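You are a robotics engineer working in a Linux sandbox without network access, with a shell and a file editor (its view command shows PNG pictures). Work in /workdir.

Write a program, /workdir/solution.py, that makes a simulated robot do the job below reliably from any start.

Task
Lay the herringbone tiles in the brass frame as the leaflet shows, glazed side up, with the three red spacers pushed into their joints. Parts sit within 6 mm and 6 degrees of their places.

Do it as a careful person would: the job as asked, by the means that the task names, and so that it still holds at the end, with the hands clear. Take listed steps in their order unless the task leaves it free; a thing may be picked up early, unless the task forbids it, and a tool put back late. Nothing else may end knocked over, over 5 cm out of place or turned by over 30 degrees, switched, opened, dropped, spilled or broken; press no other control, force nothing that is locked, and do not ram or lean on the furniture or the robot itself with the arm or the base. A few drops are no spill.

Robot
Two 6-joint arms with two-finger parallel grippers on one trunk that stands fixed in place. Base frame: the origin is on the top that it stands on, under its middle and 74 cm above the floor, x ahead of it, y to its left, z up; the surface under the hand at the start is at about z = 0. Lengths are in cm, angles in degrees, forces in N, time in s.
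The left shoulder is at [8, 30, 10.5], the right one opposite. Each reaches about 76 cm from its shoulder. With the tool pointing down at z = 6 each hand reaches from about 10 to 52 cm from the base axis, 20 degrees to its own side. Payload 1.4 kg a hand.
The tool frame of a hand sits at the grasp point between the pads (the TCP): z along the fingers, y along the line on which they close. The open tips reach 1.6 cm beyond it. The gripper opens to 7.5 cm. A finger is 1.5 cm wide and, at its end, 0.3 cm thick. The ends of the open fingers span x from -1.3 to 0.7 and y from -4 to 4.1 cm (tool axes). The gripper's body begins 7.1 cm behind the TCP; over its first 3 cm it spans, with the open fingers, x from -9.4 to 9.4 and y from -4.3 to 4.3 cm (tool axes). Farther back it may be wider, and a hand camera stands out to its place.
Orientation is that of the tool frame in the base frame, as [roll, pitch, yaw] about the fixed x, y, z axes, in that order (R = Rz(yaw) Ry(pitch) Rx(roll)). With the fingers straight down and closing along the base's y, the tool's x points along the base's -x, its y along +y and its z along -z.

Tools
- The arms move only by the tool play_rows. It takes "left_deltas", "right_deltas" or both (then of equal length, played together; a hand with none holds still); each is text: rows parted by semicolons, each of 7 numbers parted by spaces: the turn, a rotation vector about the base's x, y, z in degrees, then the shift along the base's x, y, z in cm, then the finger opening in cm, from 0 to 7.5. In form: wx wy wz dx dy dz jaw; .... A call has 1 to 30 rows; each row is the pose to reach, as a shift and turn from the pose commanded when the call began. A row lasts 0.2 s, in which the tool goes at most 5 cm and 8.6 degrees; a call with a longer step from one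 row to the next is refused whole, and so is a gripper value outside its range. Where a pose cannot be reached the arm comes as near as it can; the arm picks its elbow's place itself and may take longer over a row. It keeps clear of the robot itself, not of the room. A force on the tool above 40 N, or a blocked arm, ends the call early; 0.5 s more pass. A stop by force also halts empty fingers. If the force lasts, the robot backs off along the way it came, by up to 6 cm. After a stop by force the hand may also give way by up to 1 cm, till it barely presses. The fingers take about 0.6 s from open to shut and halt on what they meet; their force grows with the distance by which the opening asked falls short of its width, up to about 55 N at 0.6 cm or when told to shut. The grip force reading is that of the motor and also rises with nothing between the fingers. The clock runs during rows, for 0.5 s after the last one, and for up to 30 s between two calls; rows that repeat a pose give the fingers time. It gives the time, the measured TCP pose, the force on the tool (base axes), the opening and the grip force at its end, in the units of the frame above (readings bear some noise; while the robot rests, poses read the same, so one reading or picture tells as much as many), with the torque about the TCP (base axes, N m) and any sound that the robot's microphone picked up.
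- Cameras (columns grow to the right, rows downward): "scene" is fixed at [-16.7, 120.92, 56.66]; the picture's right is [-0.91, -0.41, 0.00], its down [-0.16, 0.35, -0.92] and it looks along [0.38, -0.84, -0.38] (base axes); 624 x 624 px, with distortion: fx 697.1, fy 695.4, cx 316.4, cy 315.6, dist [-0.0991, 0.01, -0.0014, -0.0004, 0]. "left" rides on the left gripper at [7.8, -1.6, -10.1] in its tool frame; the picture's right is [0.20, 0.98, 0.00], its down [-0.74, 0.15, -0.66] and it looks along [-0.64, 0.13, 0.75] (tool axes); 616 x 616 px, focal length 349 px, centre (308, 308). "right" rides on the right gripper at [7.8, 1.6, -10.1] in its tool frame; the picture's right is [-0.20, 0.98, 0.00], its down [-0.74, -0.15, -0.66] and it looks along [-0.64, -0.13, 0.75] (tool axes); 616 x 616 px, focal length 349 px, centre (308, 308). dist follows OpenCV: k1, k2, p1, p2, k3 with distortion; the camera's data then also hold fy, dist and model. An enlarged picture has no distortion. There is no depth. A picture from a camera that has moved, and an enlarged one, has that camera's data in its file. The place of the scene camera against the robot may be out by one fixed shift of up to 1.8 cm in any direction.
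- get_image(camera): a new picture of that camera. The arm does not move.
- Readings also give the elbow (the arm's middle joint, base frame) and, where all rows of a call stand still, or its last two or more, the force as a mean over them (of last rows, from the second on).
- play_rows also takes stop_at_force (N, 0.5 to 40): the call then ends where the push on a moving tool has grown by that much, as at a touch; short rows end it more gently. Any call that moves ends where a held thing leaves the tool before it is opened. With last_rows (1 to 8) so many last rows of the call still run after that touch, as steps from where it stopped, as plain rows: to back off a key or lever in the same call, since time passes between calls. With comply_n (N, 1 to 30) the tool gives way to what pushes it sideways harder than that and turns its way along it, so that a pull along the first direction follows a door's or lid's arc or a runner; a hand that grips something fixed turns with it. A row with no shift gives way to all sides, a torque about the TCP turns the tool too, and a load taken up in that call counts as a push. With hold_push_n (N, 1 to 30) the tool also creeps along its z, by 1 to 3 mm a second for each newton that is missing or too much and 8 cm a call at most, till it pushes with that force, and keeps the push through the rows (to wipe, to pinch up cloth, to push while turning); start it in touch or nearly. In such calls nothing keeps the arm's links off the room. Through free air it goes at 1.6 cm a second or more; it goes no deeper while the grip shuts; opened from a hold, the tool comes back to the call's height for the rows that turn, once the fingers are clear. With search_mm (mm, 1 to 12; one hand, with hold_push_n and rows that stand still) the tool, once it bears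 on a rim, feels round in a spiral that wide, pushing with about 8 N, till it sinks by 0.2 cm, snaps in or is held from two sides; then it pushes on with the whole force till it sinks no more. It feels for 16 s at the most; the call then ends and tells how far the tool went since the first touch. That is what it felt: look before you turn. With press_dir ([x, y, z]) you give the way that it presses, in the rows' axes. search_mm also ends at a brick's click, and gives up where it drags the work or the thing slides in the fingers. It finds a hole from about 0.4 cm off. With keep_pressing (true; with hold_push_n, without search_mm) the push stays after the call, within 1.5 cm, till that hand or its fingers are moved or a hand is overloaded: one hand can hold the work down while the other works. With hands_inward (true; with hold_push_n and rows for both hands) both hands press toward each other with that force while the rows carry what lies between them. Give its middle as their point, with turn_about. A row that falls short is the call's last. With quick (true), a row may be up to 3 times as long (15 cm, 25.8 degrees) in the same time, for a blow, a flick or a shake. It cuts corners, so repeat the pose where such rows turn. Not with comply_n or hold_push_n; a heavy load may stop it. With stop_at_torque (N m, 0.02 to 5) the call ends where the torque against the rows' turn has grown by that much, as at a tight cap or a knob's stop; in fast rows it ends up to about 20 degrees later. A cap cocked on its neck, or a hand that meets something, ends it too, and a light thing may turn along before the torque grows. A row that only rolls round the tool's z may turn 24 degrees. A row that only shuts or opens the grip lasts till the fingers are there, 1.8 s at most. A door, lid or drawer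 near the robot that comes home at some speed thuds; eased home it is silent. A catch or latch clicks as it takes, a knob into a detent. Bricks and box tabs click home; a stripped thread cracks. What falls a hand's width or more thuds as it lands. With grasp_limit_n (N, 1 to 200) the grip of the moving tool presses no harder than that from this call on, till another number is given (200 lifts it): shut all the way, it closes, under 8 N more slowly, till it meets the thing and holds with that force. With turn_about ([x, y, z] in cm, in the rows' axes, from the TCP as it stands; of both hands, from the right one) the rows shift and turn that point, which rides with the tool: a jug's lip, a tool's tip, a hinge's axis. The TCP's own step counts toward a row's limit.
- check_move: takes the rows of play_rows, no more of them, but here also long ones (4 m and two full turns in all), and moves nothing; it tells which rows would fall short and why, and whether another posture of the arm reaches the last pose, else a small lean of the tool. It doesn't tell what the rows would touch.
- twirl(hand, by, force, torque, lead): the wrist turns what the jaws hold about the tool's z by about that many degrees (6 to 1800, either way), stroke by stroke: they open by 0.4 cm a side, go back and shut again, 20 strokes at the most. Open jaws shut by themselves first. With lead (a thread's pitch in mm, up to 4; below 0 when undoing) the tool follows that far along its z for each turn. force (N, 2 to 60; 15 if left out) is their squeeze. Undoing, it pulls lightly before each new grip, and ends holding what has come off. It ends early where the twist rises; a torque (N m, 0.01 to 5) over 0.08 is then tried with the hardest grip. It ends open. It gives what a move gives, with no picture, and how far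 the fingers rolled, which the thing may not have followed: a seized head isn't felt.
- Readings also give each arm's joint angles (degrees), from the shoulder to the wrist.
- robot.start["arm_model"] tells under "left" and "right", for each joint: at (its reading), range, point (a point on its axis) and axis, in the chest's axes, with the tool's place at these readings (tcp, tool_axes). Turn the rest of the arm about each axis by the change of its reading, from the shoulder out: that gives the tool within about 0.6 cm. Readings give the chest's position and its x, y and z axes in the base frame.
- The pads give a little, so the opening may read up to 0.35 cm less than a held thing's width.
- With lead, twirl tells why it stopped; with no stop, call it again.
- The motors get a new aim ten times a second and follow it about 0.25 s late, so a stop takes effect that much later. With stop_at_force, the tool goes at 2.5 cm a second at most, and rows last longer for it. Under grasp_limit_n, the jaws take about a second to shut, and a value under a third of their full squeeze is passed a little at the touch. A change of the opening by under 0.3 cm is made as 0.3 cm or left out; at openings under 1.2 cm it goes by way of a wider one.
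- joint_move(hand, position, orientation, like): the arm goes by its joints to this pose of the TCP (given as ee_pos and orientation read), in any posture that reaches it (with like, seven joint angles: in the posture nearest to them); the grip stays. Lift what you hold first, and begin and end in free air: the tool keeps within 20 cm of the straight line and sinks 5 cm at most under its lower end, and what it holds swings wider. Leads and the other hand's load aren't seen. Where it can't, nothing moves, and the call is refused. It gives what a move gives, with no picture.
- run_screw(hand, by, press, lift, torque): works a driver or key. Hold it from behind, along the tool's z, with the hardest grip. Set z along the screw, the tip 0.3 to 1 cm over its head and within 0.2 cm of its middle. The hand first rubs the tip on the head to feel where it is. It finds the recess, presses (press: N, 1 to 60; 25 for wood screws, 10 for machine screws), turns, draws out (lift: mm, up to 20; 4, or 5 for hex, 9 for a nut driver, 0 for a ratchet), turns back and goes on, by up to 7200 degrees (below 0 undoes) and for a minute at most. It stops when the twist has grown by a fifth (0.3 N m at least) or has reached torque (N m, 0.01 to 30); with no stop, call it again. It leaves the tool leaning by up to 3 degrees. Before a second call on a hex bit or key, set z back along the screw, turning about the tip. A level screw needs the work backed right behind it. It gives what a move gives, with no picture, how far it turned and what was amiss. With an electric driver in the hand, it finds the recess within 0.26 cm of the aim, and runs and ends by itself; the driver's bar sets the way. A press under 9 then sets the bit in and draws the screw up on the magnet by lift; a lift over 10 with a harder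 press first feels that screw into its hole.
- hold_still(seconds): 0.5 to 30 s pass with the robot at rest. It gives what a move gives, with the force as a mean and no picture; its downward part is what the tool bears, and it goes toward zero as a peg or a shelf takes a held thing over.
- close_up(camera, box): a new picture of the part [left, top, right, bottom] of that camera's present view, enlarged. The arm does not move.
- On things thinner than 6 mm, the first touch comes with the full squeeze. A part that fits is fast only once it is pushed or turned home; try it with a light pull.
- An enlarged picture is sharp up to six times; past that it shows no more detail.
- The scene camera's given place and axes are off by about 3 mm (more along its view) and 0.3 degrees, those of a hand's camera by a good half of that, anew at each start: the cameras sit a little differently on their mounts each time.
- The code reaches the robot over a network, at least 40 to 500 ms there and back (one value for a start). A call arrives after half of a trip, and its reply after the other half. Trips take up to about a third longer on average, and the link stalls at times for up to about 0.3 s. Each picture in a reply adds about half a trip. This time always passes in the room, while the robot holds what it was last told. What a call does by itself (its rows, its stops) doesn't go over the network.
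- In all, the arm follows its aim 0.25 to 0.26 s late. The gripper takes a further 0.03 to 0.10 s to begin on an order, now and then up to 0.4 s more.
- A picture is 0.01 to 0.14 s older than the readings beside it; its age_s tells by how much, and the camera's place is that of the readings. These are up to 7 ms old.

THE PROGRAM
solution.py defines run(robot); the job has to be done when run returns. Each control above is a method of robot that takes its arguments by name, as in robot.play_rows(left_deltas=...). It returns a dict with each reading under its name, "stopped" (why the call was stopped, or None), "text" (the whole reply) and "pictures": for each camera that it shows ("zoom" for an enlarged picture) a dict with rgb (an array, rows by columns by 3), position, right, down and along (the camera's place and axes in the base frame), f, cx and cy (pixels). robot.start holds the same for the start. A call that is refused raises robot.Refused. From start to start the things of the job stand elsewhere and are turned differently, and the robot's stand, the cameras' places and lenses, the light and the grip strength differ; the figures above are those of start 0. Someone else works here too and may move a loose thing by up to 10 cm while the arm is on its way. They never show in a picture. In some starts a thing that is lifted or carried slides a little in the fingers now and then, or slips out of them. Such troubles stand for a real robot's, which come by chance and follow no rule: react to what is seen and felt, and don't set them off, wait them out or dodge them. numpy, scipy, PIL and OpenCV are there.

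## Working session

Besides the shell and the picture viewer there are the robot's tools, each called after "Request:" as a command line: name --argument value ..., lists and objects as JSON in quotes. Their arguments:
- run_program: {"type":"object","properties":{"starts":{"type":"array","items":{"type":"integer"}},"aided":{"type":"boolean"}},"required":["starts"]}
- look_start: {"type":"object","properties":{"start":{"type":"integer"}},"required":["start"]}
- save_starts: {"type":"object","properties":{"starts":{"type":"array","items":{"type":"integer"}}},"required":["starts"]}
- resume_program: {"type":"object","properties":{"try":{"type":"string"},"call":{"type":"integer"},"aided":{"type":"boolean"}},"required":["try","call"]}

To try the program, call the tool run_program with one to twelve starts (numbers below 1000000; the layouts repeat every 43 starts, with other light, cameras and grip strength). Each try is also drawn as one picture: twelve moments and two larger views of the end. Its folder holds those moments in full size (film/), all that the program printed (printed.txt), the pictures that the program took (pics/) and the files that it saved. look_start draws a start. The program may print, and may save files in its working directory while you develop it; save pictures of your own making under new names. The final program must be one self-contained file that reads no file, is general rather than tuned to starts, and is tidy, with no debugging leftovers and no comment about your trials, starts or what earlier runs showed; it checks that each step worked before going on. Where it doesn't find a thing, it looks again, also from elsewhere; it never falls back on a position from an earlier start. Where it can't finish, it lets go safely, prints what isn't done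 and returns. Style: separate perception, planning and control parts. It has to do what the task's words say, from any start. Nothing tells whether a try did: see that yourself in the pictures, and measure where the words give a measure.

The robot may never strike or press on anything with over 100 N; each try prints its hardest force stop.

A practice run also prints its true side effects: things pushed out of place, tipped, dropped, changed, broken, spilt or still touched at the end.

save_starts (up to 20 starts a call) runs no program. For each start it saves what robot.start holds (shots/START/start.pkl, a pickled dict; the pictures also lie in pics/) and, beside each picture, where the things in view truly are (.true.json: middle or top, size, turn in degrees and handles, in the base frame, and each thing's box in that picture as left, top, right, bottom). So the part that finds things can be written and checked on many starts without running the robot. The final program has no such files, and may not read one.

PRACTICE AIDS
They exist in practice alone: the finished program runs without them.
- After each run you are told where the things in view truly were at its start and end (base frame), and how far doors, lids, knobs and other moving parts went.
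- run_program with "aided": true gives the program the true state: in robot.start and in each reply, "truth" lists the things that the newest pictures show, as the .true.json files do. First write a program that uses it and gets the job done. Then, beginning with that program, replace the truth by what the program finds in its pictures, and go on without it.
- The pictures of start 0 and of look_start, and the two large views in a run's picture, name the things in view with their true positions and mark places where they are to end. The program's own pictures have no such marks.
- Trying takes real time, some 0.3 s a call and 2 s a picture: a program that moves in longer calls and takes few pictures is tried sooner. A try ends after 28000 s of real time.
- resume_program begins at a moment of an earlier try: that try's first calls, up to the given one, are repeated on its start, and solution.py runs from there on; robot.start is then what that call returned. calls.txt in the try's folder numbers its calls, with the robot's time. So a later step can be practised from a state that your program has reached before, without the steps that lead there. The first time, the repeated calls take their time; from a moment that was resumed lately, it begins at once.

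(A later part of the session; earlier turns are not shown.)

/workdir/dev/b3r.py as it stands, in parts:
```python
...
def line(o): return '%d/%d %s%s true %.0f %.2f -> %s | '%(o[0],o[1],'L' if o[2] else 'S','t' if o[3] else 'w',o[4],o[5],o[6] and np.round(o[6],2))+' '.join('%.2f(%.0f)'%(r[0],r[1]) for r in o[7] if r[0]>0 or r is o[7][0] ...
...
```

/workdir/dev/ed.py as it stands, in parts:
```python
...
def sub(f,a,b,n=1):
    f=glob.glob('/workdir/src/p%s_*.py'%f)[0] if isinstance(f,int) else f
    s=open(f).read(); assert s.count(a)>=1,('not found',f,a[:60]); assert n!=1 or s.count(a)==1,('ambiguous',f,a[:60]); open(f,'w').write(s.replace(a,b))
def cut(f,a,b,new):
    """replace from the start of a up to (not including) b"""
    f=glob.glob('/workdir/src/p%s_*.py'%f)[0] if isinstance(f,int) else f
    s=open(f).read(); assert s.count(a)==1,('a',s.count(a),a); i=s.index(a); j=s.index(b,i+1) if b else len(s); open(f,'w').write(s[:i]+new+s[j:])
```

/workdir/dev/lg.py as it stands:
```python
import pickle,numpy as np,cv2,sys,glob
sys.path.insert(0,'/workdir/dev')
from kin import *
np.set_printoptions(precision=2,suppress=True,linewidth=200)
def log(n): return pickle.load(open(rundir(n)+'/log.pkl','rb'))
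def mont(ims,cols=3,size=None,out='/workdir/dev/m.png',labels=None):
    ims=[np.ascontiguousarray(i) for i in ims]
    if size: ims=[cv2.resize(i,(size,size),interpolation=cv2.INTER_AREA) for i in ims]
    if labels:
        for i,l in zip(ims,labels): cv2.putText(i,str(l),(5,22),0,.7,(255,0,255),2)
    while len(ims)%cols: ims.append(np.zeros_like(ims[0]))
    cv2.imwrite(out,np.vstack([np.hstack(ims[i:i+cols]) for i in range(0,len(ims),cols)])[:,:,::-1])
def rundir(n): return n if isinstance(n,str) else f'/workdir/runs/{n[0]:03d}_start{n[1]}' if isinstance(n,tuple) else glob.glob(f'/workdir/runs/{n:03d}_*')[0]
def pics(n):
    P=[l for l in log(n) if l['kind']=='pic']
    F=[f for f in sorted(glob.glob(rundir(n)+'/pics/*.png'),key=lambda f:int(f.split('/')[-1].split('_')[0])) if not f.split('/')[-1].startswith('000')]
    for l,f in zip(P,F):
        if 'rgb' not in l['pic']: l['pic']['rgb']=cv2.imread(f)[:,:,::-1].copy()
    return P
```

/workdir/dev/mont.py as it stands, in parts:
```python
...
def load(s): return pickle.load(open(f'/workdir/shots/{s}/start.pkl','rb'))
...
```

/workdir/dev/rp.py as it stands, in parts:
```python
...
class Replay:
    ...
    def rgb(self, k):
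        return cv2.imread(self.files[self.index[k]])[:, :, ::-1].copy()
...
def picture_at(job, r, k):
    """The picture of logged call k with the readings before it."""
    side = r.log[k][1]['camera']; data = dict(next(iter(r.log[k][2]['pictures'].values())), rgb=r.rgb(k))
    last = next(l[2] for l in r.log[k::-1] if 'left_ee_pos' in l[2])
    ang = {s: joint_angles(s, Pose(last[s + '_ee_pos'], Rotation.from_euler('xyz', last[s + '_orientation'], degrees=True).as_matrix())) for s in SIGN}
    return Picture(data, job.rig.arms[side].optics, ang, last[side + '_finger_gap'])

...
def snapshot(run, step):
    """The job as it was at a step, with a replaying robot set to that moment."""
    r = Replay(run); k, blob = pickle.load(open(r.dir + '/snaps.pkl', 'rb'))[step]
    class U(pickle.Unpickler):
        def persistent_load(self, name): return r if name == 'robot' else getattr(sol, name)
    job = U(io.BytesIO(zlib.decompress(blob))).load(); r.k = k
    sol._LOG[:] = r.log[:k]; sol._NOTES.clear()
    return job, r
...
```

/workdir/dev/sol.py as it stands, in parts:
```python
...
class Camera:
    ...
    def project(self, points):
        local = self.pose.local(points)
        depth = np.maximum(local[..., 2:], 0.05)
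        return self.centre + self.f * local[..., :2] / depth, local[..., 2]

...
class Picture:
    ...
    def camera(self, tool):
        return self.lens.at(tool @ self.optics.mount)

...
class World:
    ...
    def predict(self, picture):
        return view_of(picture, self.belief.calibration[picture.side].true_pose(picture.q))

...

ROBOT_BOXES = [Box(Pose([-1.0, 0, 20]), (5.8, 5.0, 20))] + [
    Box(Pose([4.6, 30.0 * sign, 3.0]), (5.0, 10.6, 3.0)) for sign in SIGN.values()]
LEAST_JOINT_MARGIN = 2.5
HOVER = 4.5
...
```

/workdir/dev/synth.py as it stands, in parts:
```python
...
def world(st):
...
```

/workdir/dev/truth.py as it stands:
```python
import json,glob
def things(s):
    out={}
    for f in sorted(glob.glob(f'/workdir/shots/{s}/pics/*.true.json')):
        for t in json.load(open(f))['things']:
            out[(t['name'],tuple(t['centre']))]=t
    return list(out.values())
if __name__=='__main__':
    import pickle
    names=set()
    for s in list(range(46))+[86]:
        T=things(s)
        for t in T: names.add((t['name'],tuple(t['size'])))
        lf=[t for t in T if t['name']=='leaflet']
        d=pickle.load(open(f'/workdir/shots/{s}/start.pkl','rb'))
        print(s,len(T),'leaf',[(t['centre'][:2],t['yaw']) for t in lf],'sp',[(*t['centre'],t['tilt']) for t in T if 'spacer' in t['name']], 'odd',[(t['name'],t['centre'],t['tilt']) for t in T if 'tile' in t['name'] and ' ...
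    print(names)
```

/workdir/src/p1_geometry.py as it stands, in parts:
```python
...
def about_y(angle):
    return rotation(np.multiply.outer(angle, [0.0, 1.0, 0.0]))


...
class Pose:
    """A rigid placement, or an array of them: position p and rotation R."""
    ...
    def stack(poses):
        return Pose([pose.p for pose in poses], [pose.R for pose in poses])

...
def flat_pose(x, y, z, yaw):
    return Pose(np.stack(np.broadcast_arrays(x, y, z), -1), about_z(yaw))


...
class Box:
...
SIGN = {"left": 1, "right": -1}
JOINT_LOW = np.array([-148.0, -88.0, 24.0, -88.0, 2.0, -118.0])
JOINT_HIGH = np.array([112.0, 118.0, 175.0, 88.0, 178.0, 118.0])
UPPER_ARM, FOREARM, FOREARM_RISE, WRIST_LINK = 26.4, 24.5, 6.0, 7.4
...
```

Request:
look_start --start 15

```text
time_s: 0.0
left_ee_pos: [39.79, 29.67, 10.64]
left_orientation: [-179.7, -1.2, 180.0]
left_wrist_force: [0.0, -0.2, -0.8]
left_wrist_torque: [0.0, -0.04, 0.02]
left_finger_gap: 7.5
left_finger_force: 0.0
left_joint angles: [0.3, 25.7, 0.0, 77.4, 78.1, 89.7, 0.3]
left_elbow: [19.49, 29.9, 34.29]
right_ee_pos: [39.79, -29.7, 12.07]
right_orientation: [179.8, -1.7, -180.0]
right_wrist_force: [0.1, 0.5, 0.5]
right_wrist_torque: [0.02, 0.02, 0.0]
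right_finger_gap: 7.5
right_finger_force: 0.0
right_joint angles: [0.4, 26.4, 0.0, 73.2, 82.1, 89.8, 0.3]
right_elbow: [19.7, -29.89, 34.11]
chest position: [0.01, -0.01, 10.5]
chest axes: [[1.0, 0.0, 0.0], [0.0, 1.0, 0.0], [0.0, 0.0, 1.0]]
pictures: runs/021_start15/pics/000_scene.png, runs/021_start15/pics/000_right.png, runs/021_start15/pics/000_left.png
```

View /workdir/runs/021_start15/pics/000_scene.png

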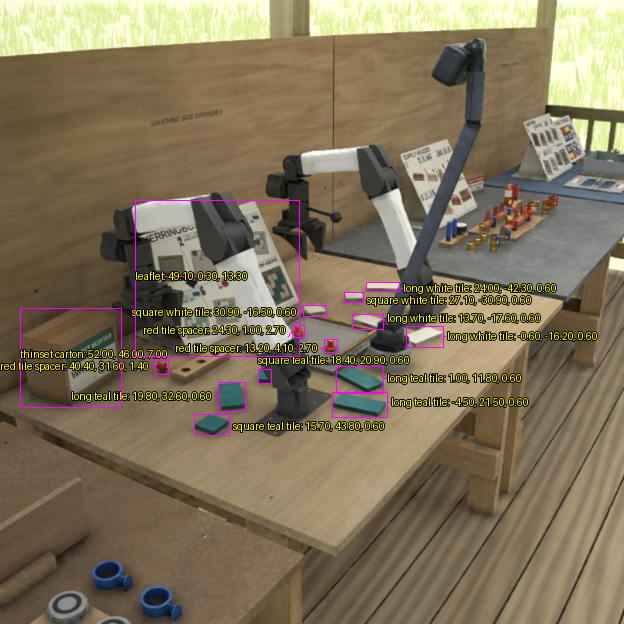

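```bash
cd /workdir; cat dev/hooks.py; cat dev/synth.py; cat dev/t42.py
```

```text
# ---- development hooks ----
import io as _io, zlib as _zlib, pickle as _pickle, traceback as _traceback, time as _time
np.set_printoptions(precision=2, suppress=True, linewidth=220)
_LOG, _NOTES = [], []
def note(*a):
    line = "[%d p%d] " % (len(_LOG), sum(l[0] in ("get_image", "close_up") for l in _LOG)) + " ".join(
        " ".join(str(np.round(v, 2)) for v in x) if isinstance(x, tuple) else str(x) for x in a)
    _NOTES.append(line)
    if globals().get("VERBOSE"): print(line)
def _strip(r):
    r = {k: v for k, v in r.items() if k != "text"}
    if "pictures" in r: r["pictures"] = {c: {k: v for k, v in p.items() if k != "rgb"} for c, p in r["pictures"].items()}
    return r
class _Logged:
    def __init__(self, robot):
        self.robot, self.start, self.Refused = robot, robot.start, robot.Refused
    def __getattr__(self, name):
        def call(**kw):
            try: r = getattr(self.robot, name)(**kw)
            except self.Refused as e:
                _LOG.append((name, kw, {"refused": str(e)})); note("REFUSED", e); raise
            _LOG.append((name, kw, _strip(r)))
            return r
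        return call
class _Pickler(_pickle.Pickler):
    def persistent_id(self, obj):
        if isinstance(obj, type) and globals().get(obj.__name__) is obj and obj.__module__ == Job.__module__: return obj.__name__
        if isinstance(obj, _Logged): return "robot"
_SNAPS, _step = [], Job.step
def _snap_step(self):
    if isinstance(self.rig.robot, _Logged):
        f = _io.BytesIO(); _Pickler(f).dump(self); _SNAPS.append((len(_LOG), _zlib.compress(f.getvalue(), 1)))
    note("STEP", len(_SNAPS) - 1)
    return _step(self)
Job.step = _snap_step
_run = run
def run(robot):
    t = _time.process_time()
    try: globals().get("experiment", _run)(_Logged(robot))
    except Exception: note("CRASH", _traceback.format_exc()[-1500:]); print(_NOTES[-1][-400:])
    finally:
        if "truth" in robot.start: _Logged(robot).get_image(camera="scene")
        _pickle.dump((_strip(robot.start), _LOG), open("log.pkl", "wb")); _pickle.dump(_SNAPS, open("snaps.pkl", "wb")); open("notes.txt", "w").write("\n".join(_NOTES) + "\n")
        print("calls", len(_LOG), "pictures", sum(l[0] in ("get_image", "close_up") for l in _LOG), "cpu", round(_time.process_time() - t), "setbacks", sum("SETBACK" in n for n in _NOTES), "nudges", sum("NUDGE" in n for n in _NOTES))
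from ds import *
import time
def world(st):
    T=things(st); w=World(); g={t['name']:t for t in T}
    c=g.get('thinset carton'); l=g.get('leaflet')
    if c: fx,fy=c['centre'][0]-32,c['centre'][1]-46
    elif l: fx,fy=35,round((l['centre'][1]+7)/5)*5
    else: fx,fy=35,25
    fy={1:25,2:25}.get(st,fy)
    w.frame=Frame(flat_pose(fx,fy,0,0)); w.belief.add(w.frame,spread(.1,.1))
    def put(p,B): w.fixtures+=[Box(p@b.pose,b.half) for b in B]
    put(flat_pose(fx+13.8,fy+25.6,0,0),RACK_BOXES)
    if l: put(flat_pose(*l['centre'][:2],0,l['yaw']+90)@Pose([-9.65,0,0]),LEAFLET_BOXES)
    if c: put(flat_pose(*c['centre'][:2],0,8)@Pose([-5.5,0,0]),CARTON_BOXES)
    for t in T:
        if t['name'].endswith(' tile'):
            b=Tile(t['name'].split()[1],t['name'].startswith('long'),flat_pose(*t['centre'][:2],1.1,t['yaw'])); w.belief.add(b,spread(.1,.1))
        if 'spacer' in t['name']:
            R=about_z(t['yaw'])@about_y(-t['tilt'] if t['tilt']>3 else 0.)
            s=Spacer(Pose(np.array(t['centre'])-R[:,2]*.6,R)); s.measured=s.turn_known=True
            low=s.pose.apply(np.vstack(Spacer.BODY))[:,2].min()
            if t['centre'][2]<1.3: s.pose=s.pose.raised(-low)
            w.spacers.append(s)
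    corners=np.vstack([b.corners for b in w.obstacles(w.spacers)]+[np.zeros((1,3))]); w.table=cv2.convexHull(corners[:,:2].astype(np.float32))
    return w
PARKQ={s:joint_angles(s,polar_pose(s,*Rig.PARK)) for s in SIGN}
def rooms(w,th): return {s:Room(s,w,PARKQ,[th]) for s in SIGN}
def slot_goals(w,slot):
    g=w.frame.pose@cell_pose(slot.row,slot.column,LAID_TOP,slot.yaw)
    return [g@Pose(R=about_z(float(y))) for y in range(0,360,180 if slot.long else 90)]
if __name__=='__main__':
  import sys
  for st in range(*map(int,sys.argv[1:3])):
    w=world(st); out=[]; t0=time.time(); sp=w.spacers; w.spacers=[]
    for slot in SLOTS:
        C=[t for t in w.tiles if not t.slot and (t.colour,t.long)==(slot.colour,slot.long)]
        if not C: continue
        G=slot_goals(w,slot); th=min(C,key=lambda t:norm(t.pose.p-G[0].p)); s=''
        for k in range(4):
            R=rooms(w,th); tr=plan_transfer(w,R,th,PARKQ,G)
            if tr is None:
                sl=plan_fetch(R,th)
                if sl: s+='F'; th.pose=sl.target; continue
                s+='NONE(%s %s y%.0f)'%(th,th.pose.p[:2].round(),th.pose.yaw); th.pose=G[0]; break
            s+='%s%d'%(tr.hold.side[0],tr.hold.lean); th.pose=flat_pose(*tr.target.p[:2],LAID_TOP if tr.final else 1.1,tr.target.yaw)
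            if tr.final: break
        th.slot=slot; out.append(s)
    w.spacers=sp
    for th,j in zip(sp,JUNCTIONS):
        G=[w.frame.pose@cell_pose(j.row,j.column,LAID_TOP,j.yaw)]; s='S%d:'%th.pose.tilt
        if th.pose.p[2]>1.5: th.pose=G[0]; continue
        for k in range(5):
            R=rooms(w,th); tr=plan_transfer(w,R,th,PARKQ,G)
            if tr is None: s+='NONE(%s)'%th.pose.p.round(); break
            s+='%s%d%s'%(tr.hold.side[0],tr.hold.lean,'R'*(tr.hold.opening==ROUGH_OPENING))
            if tr.final: break
            th.pose=toppled(th,tr.target); s+='>%d,'%th.pose.tilt
        th.pose=G[0]; out.append(s)
    print(st,' '.join(out),'%.0fs'%(time.time()-t0),flush=True)
import sys
from rp import *
np.set_printoptions(precision=2,suppress=True,linewidth=200)
job,r=snapshot((20,15),int(sys.argv[1])); job.panel.take_stock()
for t in job.loose():
    if not isinstance(t,Tile): continue
    print(t,t.pose.p,round(t.pose.yaw))
    for side,room in job.rig.rooms([t]).items():
        g,lean,c=tile_grasps(t.long); tools=t.pose@g
        m=np.minimum(room.margin(tools),room.margin(tools.raised(HOVER)))
        ok=np.flatnonzero(m>-40)
        if not len(ok): continue
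        cl=room.clearance(tools[ok],6.4)
        best=np.argsort(-np.minimum(m[ok]/5,cl))[:4]
        for b in best:
            k=ok[b]; pts=tools[k].apply(gripper_probes(side,6.4)[0]); cen,rad=arm_balls(side,room.calibration.angles_for(tools[k]))
            d=[min(bx.distance(pts).min(),(bx.distance(cen[4:])-rad[4:]).min()) for bx in room.boxes]
            print('  ',side,'lean',lean[k],'margin %.1f'%m[k],'clear %.2f'%cl[b],room.calibration.angles_for(tools[k]),room.boxes[np.argmin(d)].pose.p,round(min(d),2))
    print('  holds',len(find_holds(job.rig.rooms([t]),t,t.pose)))
```

```bash
cd /workdir/dev; ls ../shots/15/pics; cat ds.py | head -40; cat > t43.py <<'E'
import sys
from ds import *
import json
from PIL import Image
# overlay ROBOT_BOXES on scene pictures
tiles=[]
for st in map(int,sys.argv[1:]):
    import pickle
    s=pickle.load(open(f'/workdir/shots/{st}/start.pkl','rb')); p=s['pictures']['scene']
    im=np.ascontiguousarray(p['rgb']); R=np.stack([p['right'],p['down'],p['along']],0); pos=np.array(p['position'])
    K=np.array([[p['f'],0,p['cx']],[0,p.get('fy',p['f']),p['cy']],[0,0,1]]); d=np.array(p.get('dist',[0]*5),float)
    def pr(P): return cv2.projectPoints((np.array(P,float)-pos)@R.T,np.zeros(3),np.zeros(3),K,d)[0][:,0]
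    c=pr([[2,10,10]])[0]; S=3; h=120
    x0,y0=int(c[0]-h),int(c[1]-h)
    M=np.array([[S,0,-x0*S],[0,S,-y0*S]],float)
    big=cv2.warpAffine(im,M,(2*h*S,2*h*S),flags=cv2.INTER_CUBIC)
    for b in ROBOT_BOXES:
        q=(pr(b.corners)-[x0,y0])*S
        for i in range(8):
            for j in (1,2,4):
                if not i&j: cv2.line(big,tuple(q[i].astype(int)),tuple(q[i|j].astype(int)),(255,255,0),1,cv2.LINE_AA)
    tiles.append(big); print(st,pos)
while len(tiles)%2: tiles.append(tiles[0]*0)
Image.fromarray(np.vstack([np.hstack(tiles[i:i+2]) for i in range(0,len(tiles),2)])).save('m.png')
E
python - <<'E'
import pickle,numpy as np
for st in range(43):
    s=pickle.load(open(f'/workdir/shots/{st}/start.pkl','rb')); print(st,np.round(s['pictures']['scene']['position']),end='; ')
E
```

```text
000_left.json
000_left.png
000_left.true.json
000_right.json
000_right.png
000_right.true.json
000_scene.json
000_scene.png
000_scene.true.json
from sol import *
import lg,pickle,json
from lg import mont
from truth import things
def survey(run):
    P=lg.pics(run); opt={s:Optics(s) for s in SIGN}; out=[]
    park={s:joint_angles(s,polar_pose(s,60,11,15,25,10)) for s in SIGN}
    for l in P:
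        ang=dict(park); ang[l['side']]=joint_angles(l['side'],Pose(l['p'],l['R']))
        out.append(Picture(l['pic'],opt[l['side']],ang,l['jaw']))
    for s in SIGN: opt[s].calibrate([p for p in out if p.side==s])
    return out
def draw(im,cam,body,pose=None,col=(255,0,255),k=1):
    pose=pose or body.pose
    for part in [body.edges(pose.local(cam.pose.p),True)]:
        uv,z=cam.project(pose.apply(part.points))
        for u in uv[z>1]:
            if abs(u).max()<3000: cv2.circle(im,(int(u[0]*k),int(u[1]*k)),1,col,-1)
def report(w,st,verbose=True):
    T=[t for t in things(st) if t['name'].endswith(' tile')]; used=set(); out=[]
    for b in w.tiles:
        c=[(norm(np.array(t['centre'][:2])-b.pose.p[:2]),i) for i,t in enumerate(T) if t['name']==str(b)]
        d,i=min(c,default=(99,-1))
        if d<4: used.add(i); out.append('%s%s(%d) d=%.1f,%.1f y=%.0f'%(b.colour[0],'L' if b.long else 's',b.sightings,*(b.pose.p[:2]-T[i]['centre'][:2]),wrap(b.pose.yaw-T[i]['yaw'],b.period)))
        else: out.append('EXTRA %s(%d) %s'%(b,b.sightings,b.pose.p.round(1)))
    out+=['MISSED %s %s'%(t['name'],t['centre']) for i,t in enumerate(T) if i not in used]
    print(st,' | '.join(out))
def report_sp(w,st):
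    T=[t for t in things(st) if 'spacer' in t['name']]; out=[]
    for b in w.spacers:
        d,t=min([(norm(np.array(t['centre'][:2])-b.middle[:2]),i) for i,t in enumerate(T)],default=(99,0))
        out.append(('(%d) d=%s'%(b.sightings,(b.middle-T[t]['centre']).round(1))) if d<4 else 'EXTRA(%d) %s'%(b.sightings,b.middle.round(1)))
    print('   spacers',len(T),' | '.join(out))
def overlay(view,bodies,k=1):
    im=cv2.resize(view.picture.raw,None,fx=k,fy=k,interpolation=cv2.INTER_CUBIC)
    e=cv2.resize((view.picture.clear^grow(view.picture.clear,1)).astype(np.uint8),None,fx=k,fy=k,interpolation=0)>0; im[e]=(255,255,0)
    for b in bodies:
        if isinstance(b,Spacer):
            for p in Spacer.BODY+Spacer.MARK:
                uv,d=view.camera.project(b.pose.apply(p))
0 [-17. 121.  57.]; 1 [-31.  92.  45.]; 2 [-14. 119.  42.]; 3 [-45.  44.  46.]; 4 [-21.  13. 111.]; 5 [-53. 151.  50.]; 6 [ -17. -128.   39.]; 7 [-35. -79.  51.]; 8 [-140.  201.  114.]; 9 [ -3. 103.  41.]; 10 [-53. 115.  56.]; 11 [-15. 107.  32.]; 12 [ 10. -92.  37.]; 13 [  -1. -152.   38.]; 14 [ -42. -111.   42.]; 15 [-68. 139.  75.]; 16 [  10. -105.   40.]; 17 [  -8. -111.   32.]; 18 [-30. -90.  44.]; 19 [ 3. 89. 46.]; 20 [-17. 120.  37.]; 21 [ -48. -166.   52.]; 22 [-31. -93.  38.]; 23 [ -69. -148.   46.]; 24 [ -19. -183.   66.]; 25 [ -24. -136.   42.]; 26 [-15. 129.  46.]; 27 [ -57. -160.   74.]; 28 [-39.  67.  43.]; 29 [  1.  25. 105.]; 30 [ -50. -112.   53.]; 31 [ 2. 82. 38.]; 32 [ -56. -124.   41.]; 33 [-112. -180.   69.]; 34 [ -47. -143.   71.]; 35 [ -41. -158.   64.]; 36 [-15. 151.  39.]; 37 [-25. 132.  39.]; 38 [ -57. -220.   97.]; 39 [-65. 118.  45.]; 40 [-23. 134.  49.]; 41 [-68. 124.  52.]; 42 [ -25. -147.   44.]; 
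```

```bash
cd /workdir/dev; python t43.py 19 3 29 31
```

```text
19 [ 3.21 89.44 46.42]
3 [-45.16  44.45  45.99]
29 [  0.71  24.93 105.47]
31 [ 2.11 81.97 37.85]
```

View /workdir/dev/m.png

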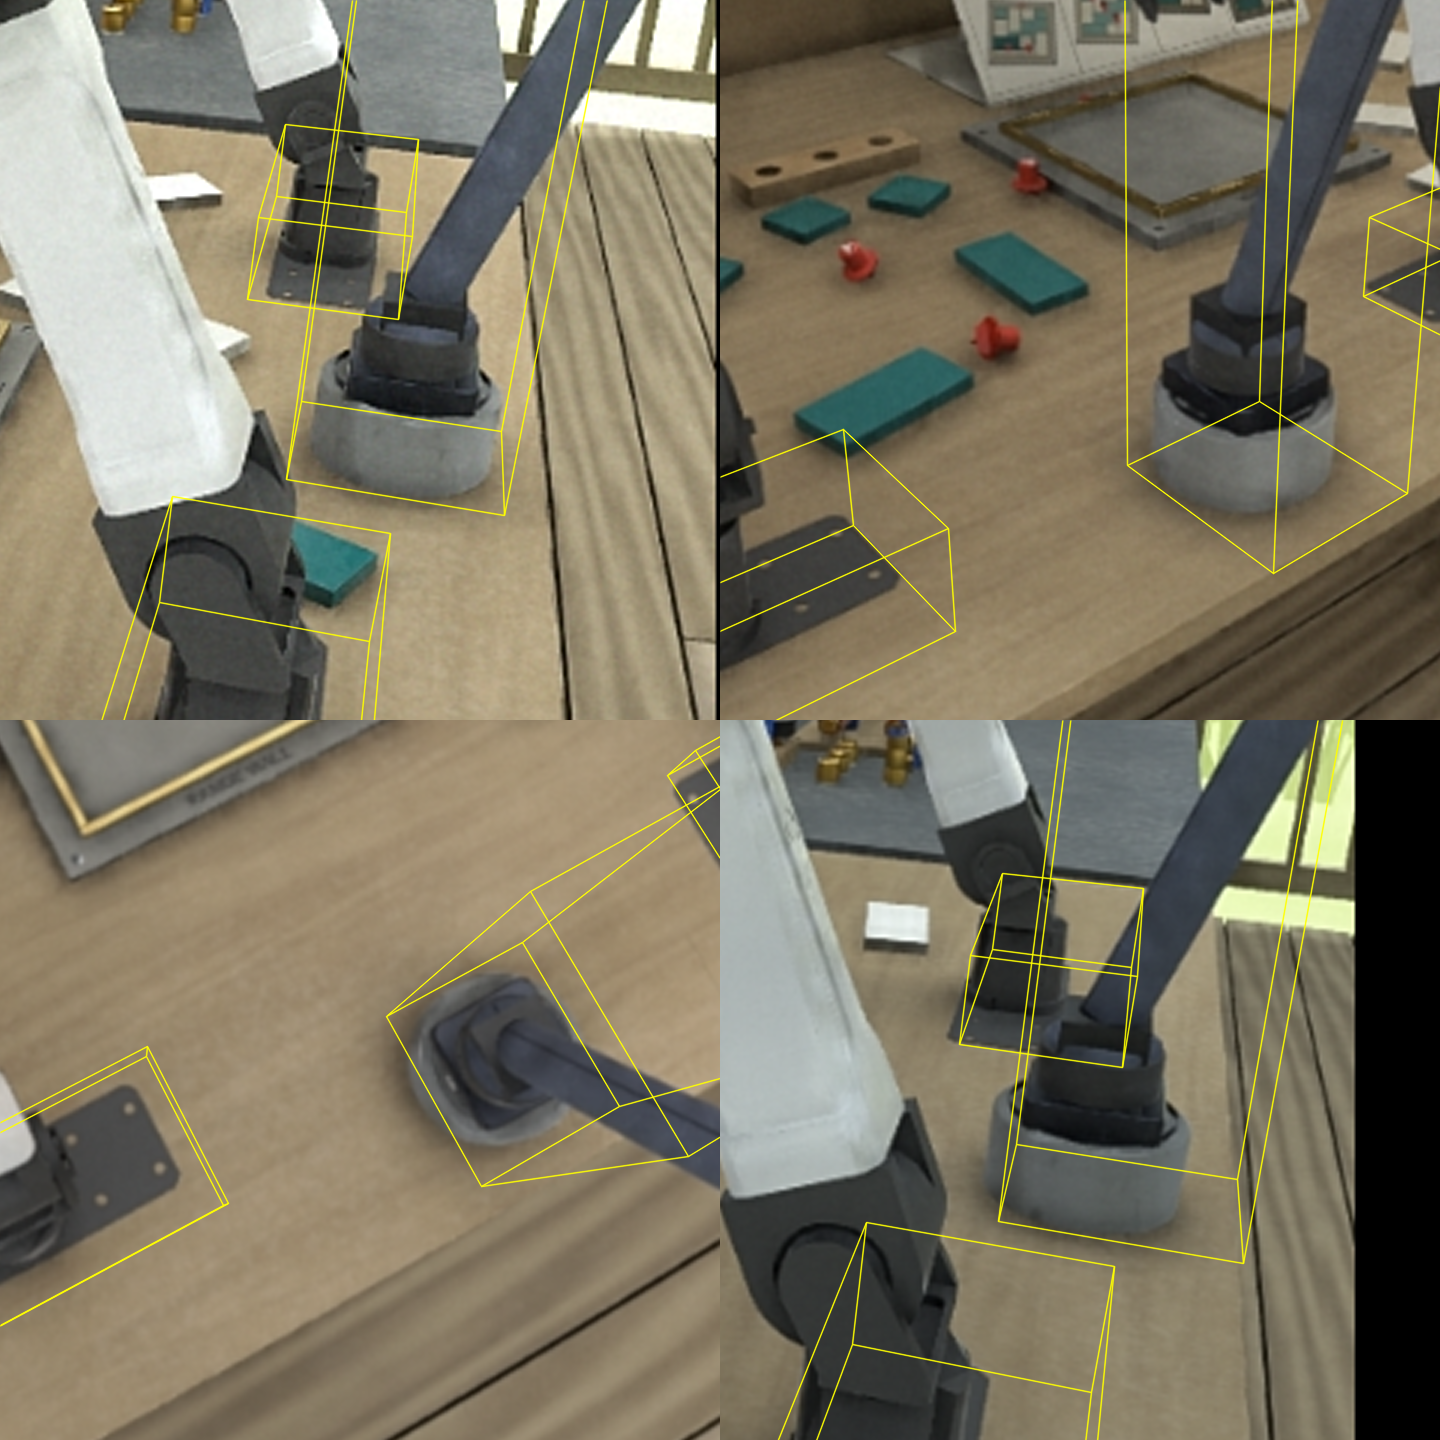

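```bash
cd /workdir/dev; cat rp.py; cat t33.py | head -30; cat ed.py; cat build.sh
```

```text
"""Offline replay of a logged run: the program gets the logged replies in order."""
import pickle, glob, cv2, sys
import sol
from sol import *
from lg import rundir, mont
class End(BaseException): pass
class Replay:
    class Refused(Exception): pass
    def __init__(self, run, stop=None):
        self.dir = d = rundir(run); self.start, self.log = pickle.load(open(d + '/log.pkl', 'rb'))
        self.files = [f for f in sorted(glob.glob(d + '/pics/*.png'), key=lambda f: int(f.split('/')[-1].split('_')[0])) if not f.split('/')[-1].startswith('000')]
        self.k, self.n, self.stop = 0, 0, stop
        self.index = {}; n = 0
        for k, l in enumerate(self.log):
            for cam in l[2].get('pictures', {}) if l[0] in ('get_image', 'close_up') else []:
                self.index[k] = n; n += 1
    def rgb(self, k):
        return cv2.imread(self.files[self.index[k]])[:, :, ::-1].copy()
    def __getattr__(self, name):
        def call(**kw):
            if self.k >= len(self.log) or self.k == self.stop: raise End('end')
            n, okw, r = self.log[self.k]
            if n != name: raise End('mismatch at %d: %s vs %s' % (self.k, n, name))
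            r = dict(r)
            if self.k in self.index:
                r['pictures'] = {c: dict(p, rgb=self.rgb(self.k)) for c, p in r['pictures'].items()}
            self.k += 1; sol._LOG.append((n, okw, None))
            if 'refused' in r: raise Replay.Refused(r['refused'])
            return r
        return call
def replay(run, stop=None, verbose=False):
    sol._LOG.clear(); sol._NOTES.clear(); sol.VERBOSE = verbose
    r = Replay(run, stop); job = Job(r)
    try: job.run()
    except End as e: print('replay:', e, 'at call', r.k)
    except Setback as e: print('setback', e, 'at call', r.k)
    return job, r
def picture_at(job, r, k):
    """The picture of logged call k with the readings before it."""
    side = r.log[k][1]['camera']; data = dict(next(iter(r.log[k][2]['pictures'].values())), rgb=r.rgb(k))
    last = next(l[2] for l in r.log[k::-1] if 'left_ee_pos' in l[2])
    ang = {s: joint_angles(s, Pose(last[s + '_ee_pos'], Rotation.from_euler('xyz', last[s + '_orientation'], degrees=True).as_matrix())) for s in SIGN}
    return Picture(data, job.rig.arms[side].optics, ang, last[side + '_finger_gap'])

import io, zlib
def snapshot(run, step):
    """The job as it was at a step, with a replaying robot set to that moment."""
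    r = Replay(run); k, blob = pickle.load(open(r.dir + '/snaps.pkl', 'rb'))[step]
    class U(pickle.Unpickler):
        def persistent_load(self, name): return r if name == 'robot' else getattr(sol, name)
    job = U(io.BytesIO(zlib.decompress(blob))).load(); r.k = k
    sol._LOG[:] = r.log[:k]; sol._NOTES.clear()
    return job, r
def resume(run, step, stop=None, verbose=True):
    job, r = snapshot(run, step); r.stop = stop; sol.VERBOSE = verbose
    try: job.step()
    except End as e: print('replay:', e, 'at call', r.k)
    except Setback as e: print('setback', e, 'at call', r.k)
    return job, r
"""run start step: verbose digest of each picture."""
import sys
from rp import *
run,st,step=map(int,sys.argv[1:4])
np.set_printoptions(precision=2,suppress=True,linewidth=200)
job,r=snapshot((run,st),step); w=job.world
od=World.digest; oj=Tile.judge; ofr=sol.find_rest; ofit=World.fit
ims=[]
def dg(self,picture,held=None):
    g=self.predict(picture); bodies=self.belief.bodies
    print('PIC',r.k,picture.side,'q',picture.q, 'cal',self.belief.calibration[picture.side].values[:6])
    print('  doubts',[(str(b)[:12] if b is not self.frame else 'frame',b.pose.p.round(1),round(d,2)) for b,d in zip(bodies,self.belief.doubts(picture.side,picture.q,bodies)) if in_sight(g,b)])
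    im=np.ascontiguousarray(picture.raw[:,:,:3].clip(0,255).astype(np.uint8)).copy()
    def draw(v,col):
        for t in self.tiles:
            if in_sight(v,t):
                px=v.camera.project(t.pose.apply(np.array([[1,1,0],[1,-1,0],[-1,-1,0],[-1,1,0]])*t.half))[0]
                cv2.polylines(im,[np.round(px*8).astype(np.int32)],True,col,1,cv2.LINE_AA,3)
    draw(g,(255,0,0))
    v,seen=od(self,picture,held)
    draw(v,(0,255,0)); ims.append(im)
    print('  -> step',g.tool.step_to(v.tool),[(str(s),s.pose.p) for s in seen if s is not self.frame])
    return v,seen
def jd(self,support,picture,camera,pose,blockers):
    v=oj(self,support,picture,camera,pose,blockers)
    print('     judge',self,pose.p,round(pose.tilt,1),'share %.2f'%support.share,support.sides,np.round(colour_share(picture,camera,self,pose,self.colour,blockers),2),v)
    return v
def fr(view,tile,*a):
    p=ofr(view,tile,*a); print('     rest',tile,tile.pose.p,'->',p and (p.p,round(p.tilt,1))); return p
World.digest=dg; Tile.judge=jd; sol.find_rest=fr
import glob
def sub(f,a,b,n=1):
    f=glob.glob('/workdir/src/p%s_*.py'%f)[0] if isinstance(f,int) else f
    s=open(f).read(); assert s.count(a)>=1,('not found',f,a[:60]); assert n!=1 or s.count(a)==1,('ambiguous',f,a[:60]); open(f,'w').write(s.replace(a,b))
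def cut(f,a,b,new):
    """replace from the start of a up to (not including) b"""
    f=glob.glob('/workdir/src/p%s_*.py'%f)[0] if isinstance(f,int) else f
    s=open(f).read(); assert s.count(a)==1,('a',s.count(a),a); i=s.index(a); j=s.index(b,i+1) if b else len(s); open(f,'w').write(s[:i]+new+s[j:])
#!/bin/bash
# build.sh          -> dev/sol.py (module for offline tests)
# build.sh dev [x]  -> also solution.py with dev hooks (and an experiment file)
# build.sh final    -> also the plain solution.py (lines marked #DEV left out)
cd /workdir; cat src/p*.py dev/hooks.py > dev/sol.py
if [ "$1" = dev ]; then cat src/p*.py dev/hooks.py $2 > solution.py; fi
if [ "$1" = final ]; then cat src/p*.py | grep -v '#DEV$' > solution.py; fi
```

```bash
cd /workdir; cp -r src src_v18; cd dev; cat > e1.py <<'E'
from ed import *
cut(6,'ROBOT_BOXES = [','LEAST_JOINT_MARGIN','''# The trunk's round foot, its mount, the mast and the head; then each arm's plate and base.
ROBOT_BOXES = (
    [Box(flat_pose(0, 0, 2.3, yaw), (4.9, 2.0, 2.3)) for yaw in (0.0, 45.0, 90.0, 135.0)]
    + [Box(Pose([0, 0, 5.5]), (3.6, 3.6, 5.5)), Box(Pose([-7.5, 0, 23.5], about_y(-30.0)), (2.3, 2.3, 17.0)),
       Box(Pose([-12, 0, 52]), (10, 6, 14))]
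    + [Box(Pose([x, 30.0 * sign, half[2]]), half)
       for sign in SIGN.values() for x, half in ((6.0, (3.8, 10.1, 0.4)), (6.0, (4.0, 4.0, 3.0)))])
''')
E
python e1.py; ./build.sh; cat > t44.py <<'E'
import sys
from rp import *
from PIL import Image
run,st=map(int,sys.argv[1:3])
job,r=snapshot((run,st),1); ks=sorted(r.index)[:20]; ims=[]
for n in map(int,sys.argv[3:]):
    pic=picture_at(job,r,ks[n]); v=job.world.predict(pic); im=np.ascontiguousarray(r.rgb(ks[n]))
    for b in ROBOT_BOXES:
        C=b.corners
        for i in range(8):
            for j in (1,2,4):
                if not i&j:
                    q,d=v.camera.project(np.linspace(C[i],C[i|j],12))
                    for a in range(11):
                        if d[a]>2 and d[a+1]>2 and np.abs(q[a:a+2]).max()<3000: cv2.line(im,tuple(q[a].astype(int)),tuple(q[a+1].astype(int)),(255,255,0),1,cv2.LINE_AA)
    ims.append(im)
Image.fromarray(np.vstack([np.hstack(ims[i:i+2]) for i in range(0,len(ims),2)])).save('m.png')
E
OMP_NUM_THREADS=1 python t44.py 20 15 3 4 13 14
```

```text
(no output)
```

View /workdir/dev/m.png

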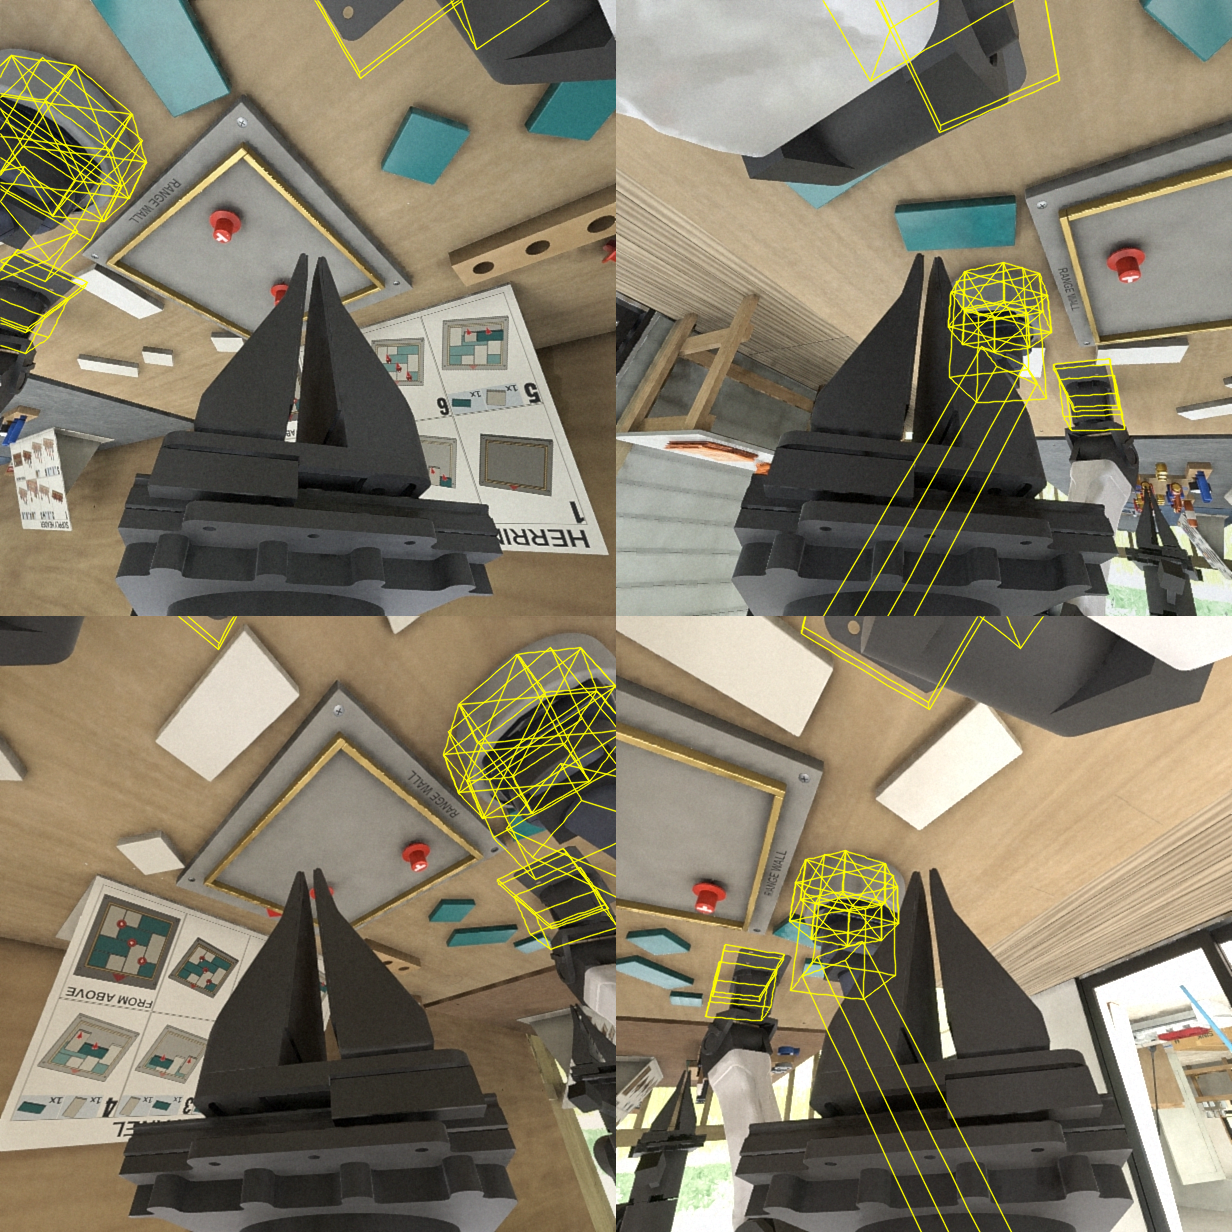

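```bash
cd /workdir/dev; cat > e2.py <<'E'
from ed import *
cut(6,'ROBOT_BOXES = (','LEAST_JOINT_MARGIN','''ROBOT_BOXES = (
    [Box(flat_pose(-0.5, 0, 2.3, yaw), (5.2, 2.15, 2.3)) for yaw in (0.0, 45.0, 90.0, 135.0)]
    + [Box(Pose([-0.5, 0, 5.5]), (3.8, 3.6, 5.5)), Box(Pose([-7.5, 0, 23.5], about_y(-30.0)), (2.5, 2.3, 17.0)),
       Box(Pose([-12, 0, 52]), (10, 6, 14))]
    + [Box(Pose([5.3, 30.0 * sign, half[2]]), half)
       for sign in SIGN.values() for half in ((4.0, 10.2, 0.4), (4.3, 4.2, 3.0))])
''')
sub(1,'[-148.0, -88.0, 24.0,','[-148.0, -88.0, 32.0,')
sub(1,'[112.0, 118.0, 175.0,','[168.0, 118.0, 175.0,')
E
python e2.py; ./build.sh; python t43.py 19 3 29 12 >/dev/null; (for s in 14 15 17 19; do OMP_NUM_THREADS=1 python synth.py $s $((s+1)); done) & (for s in 30 37 40 3; do OMP_NUM_THREADS=1 python synth.py $s $((s+1)); done); wait
```

```text
30 l16 r8 l0r8 r16 l24 r8 l8 r8 l0 r0 S0:l15 S29:r0 2s
14 l8 r16 l24 l8 Fr8 r-22 l-10 r0 l0 r0 S0:l0 S8:l0 S108:l78>30,r0 3s
15 l0 r0 l8 r0 r8 r8 l-10 r0 l0 r0 S46:l0 2s
37 l8 r16 l16 l24 l-10l8 r24 l0 r-22 l16 r0 S0:l15 S108:l22R>109,l78>30,r0 5s
17 r8 r0 l0r0 r0 r0 r0 r8 r8 l24 r0 S0:r-30 S29:l68>30,r0 S29:r0 3s
40 l8 r16 l16 r24 l8 r24 l0 r0 l8 r0 S0:l0 S29:l0 1s
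19 l24 r16 l16 l8 l8 r24 l0 r0 l0 r0 S0:l0 1s
3 r0 r0 r24 r0 r0 r8 r8 r24 l24 r0 S0:r0 S29:l30>30,r0 S108:r68>30,r15 7s
```

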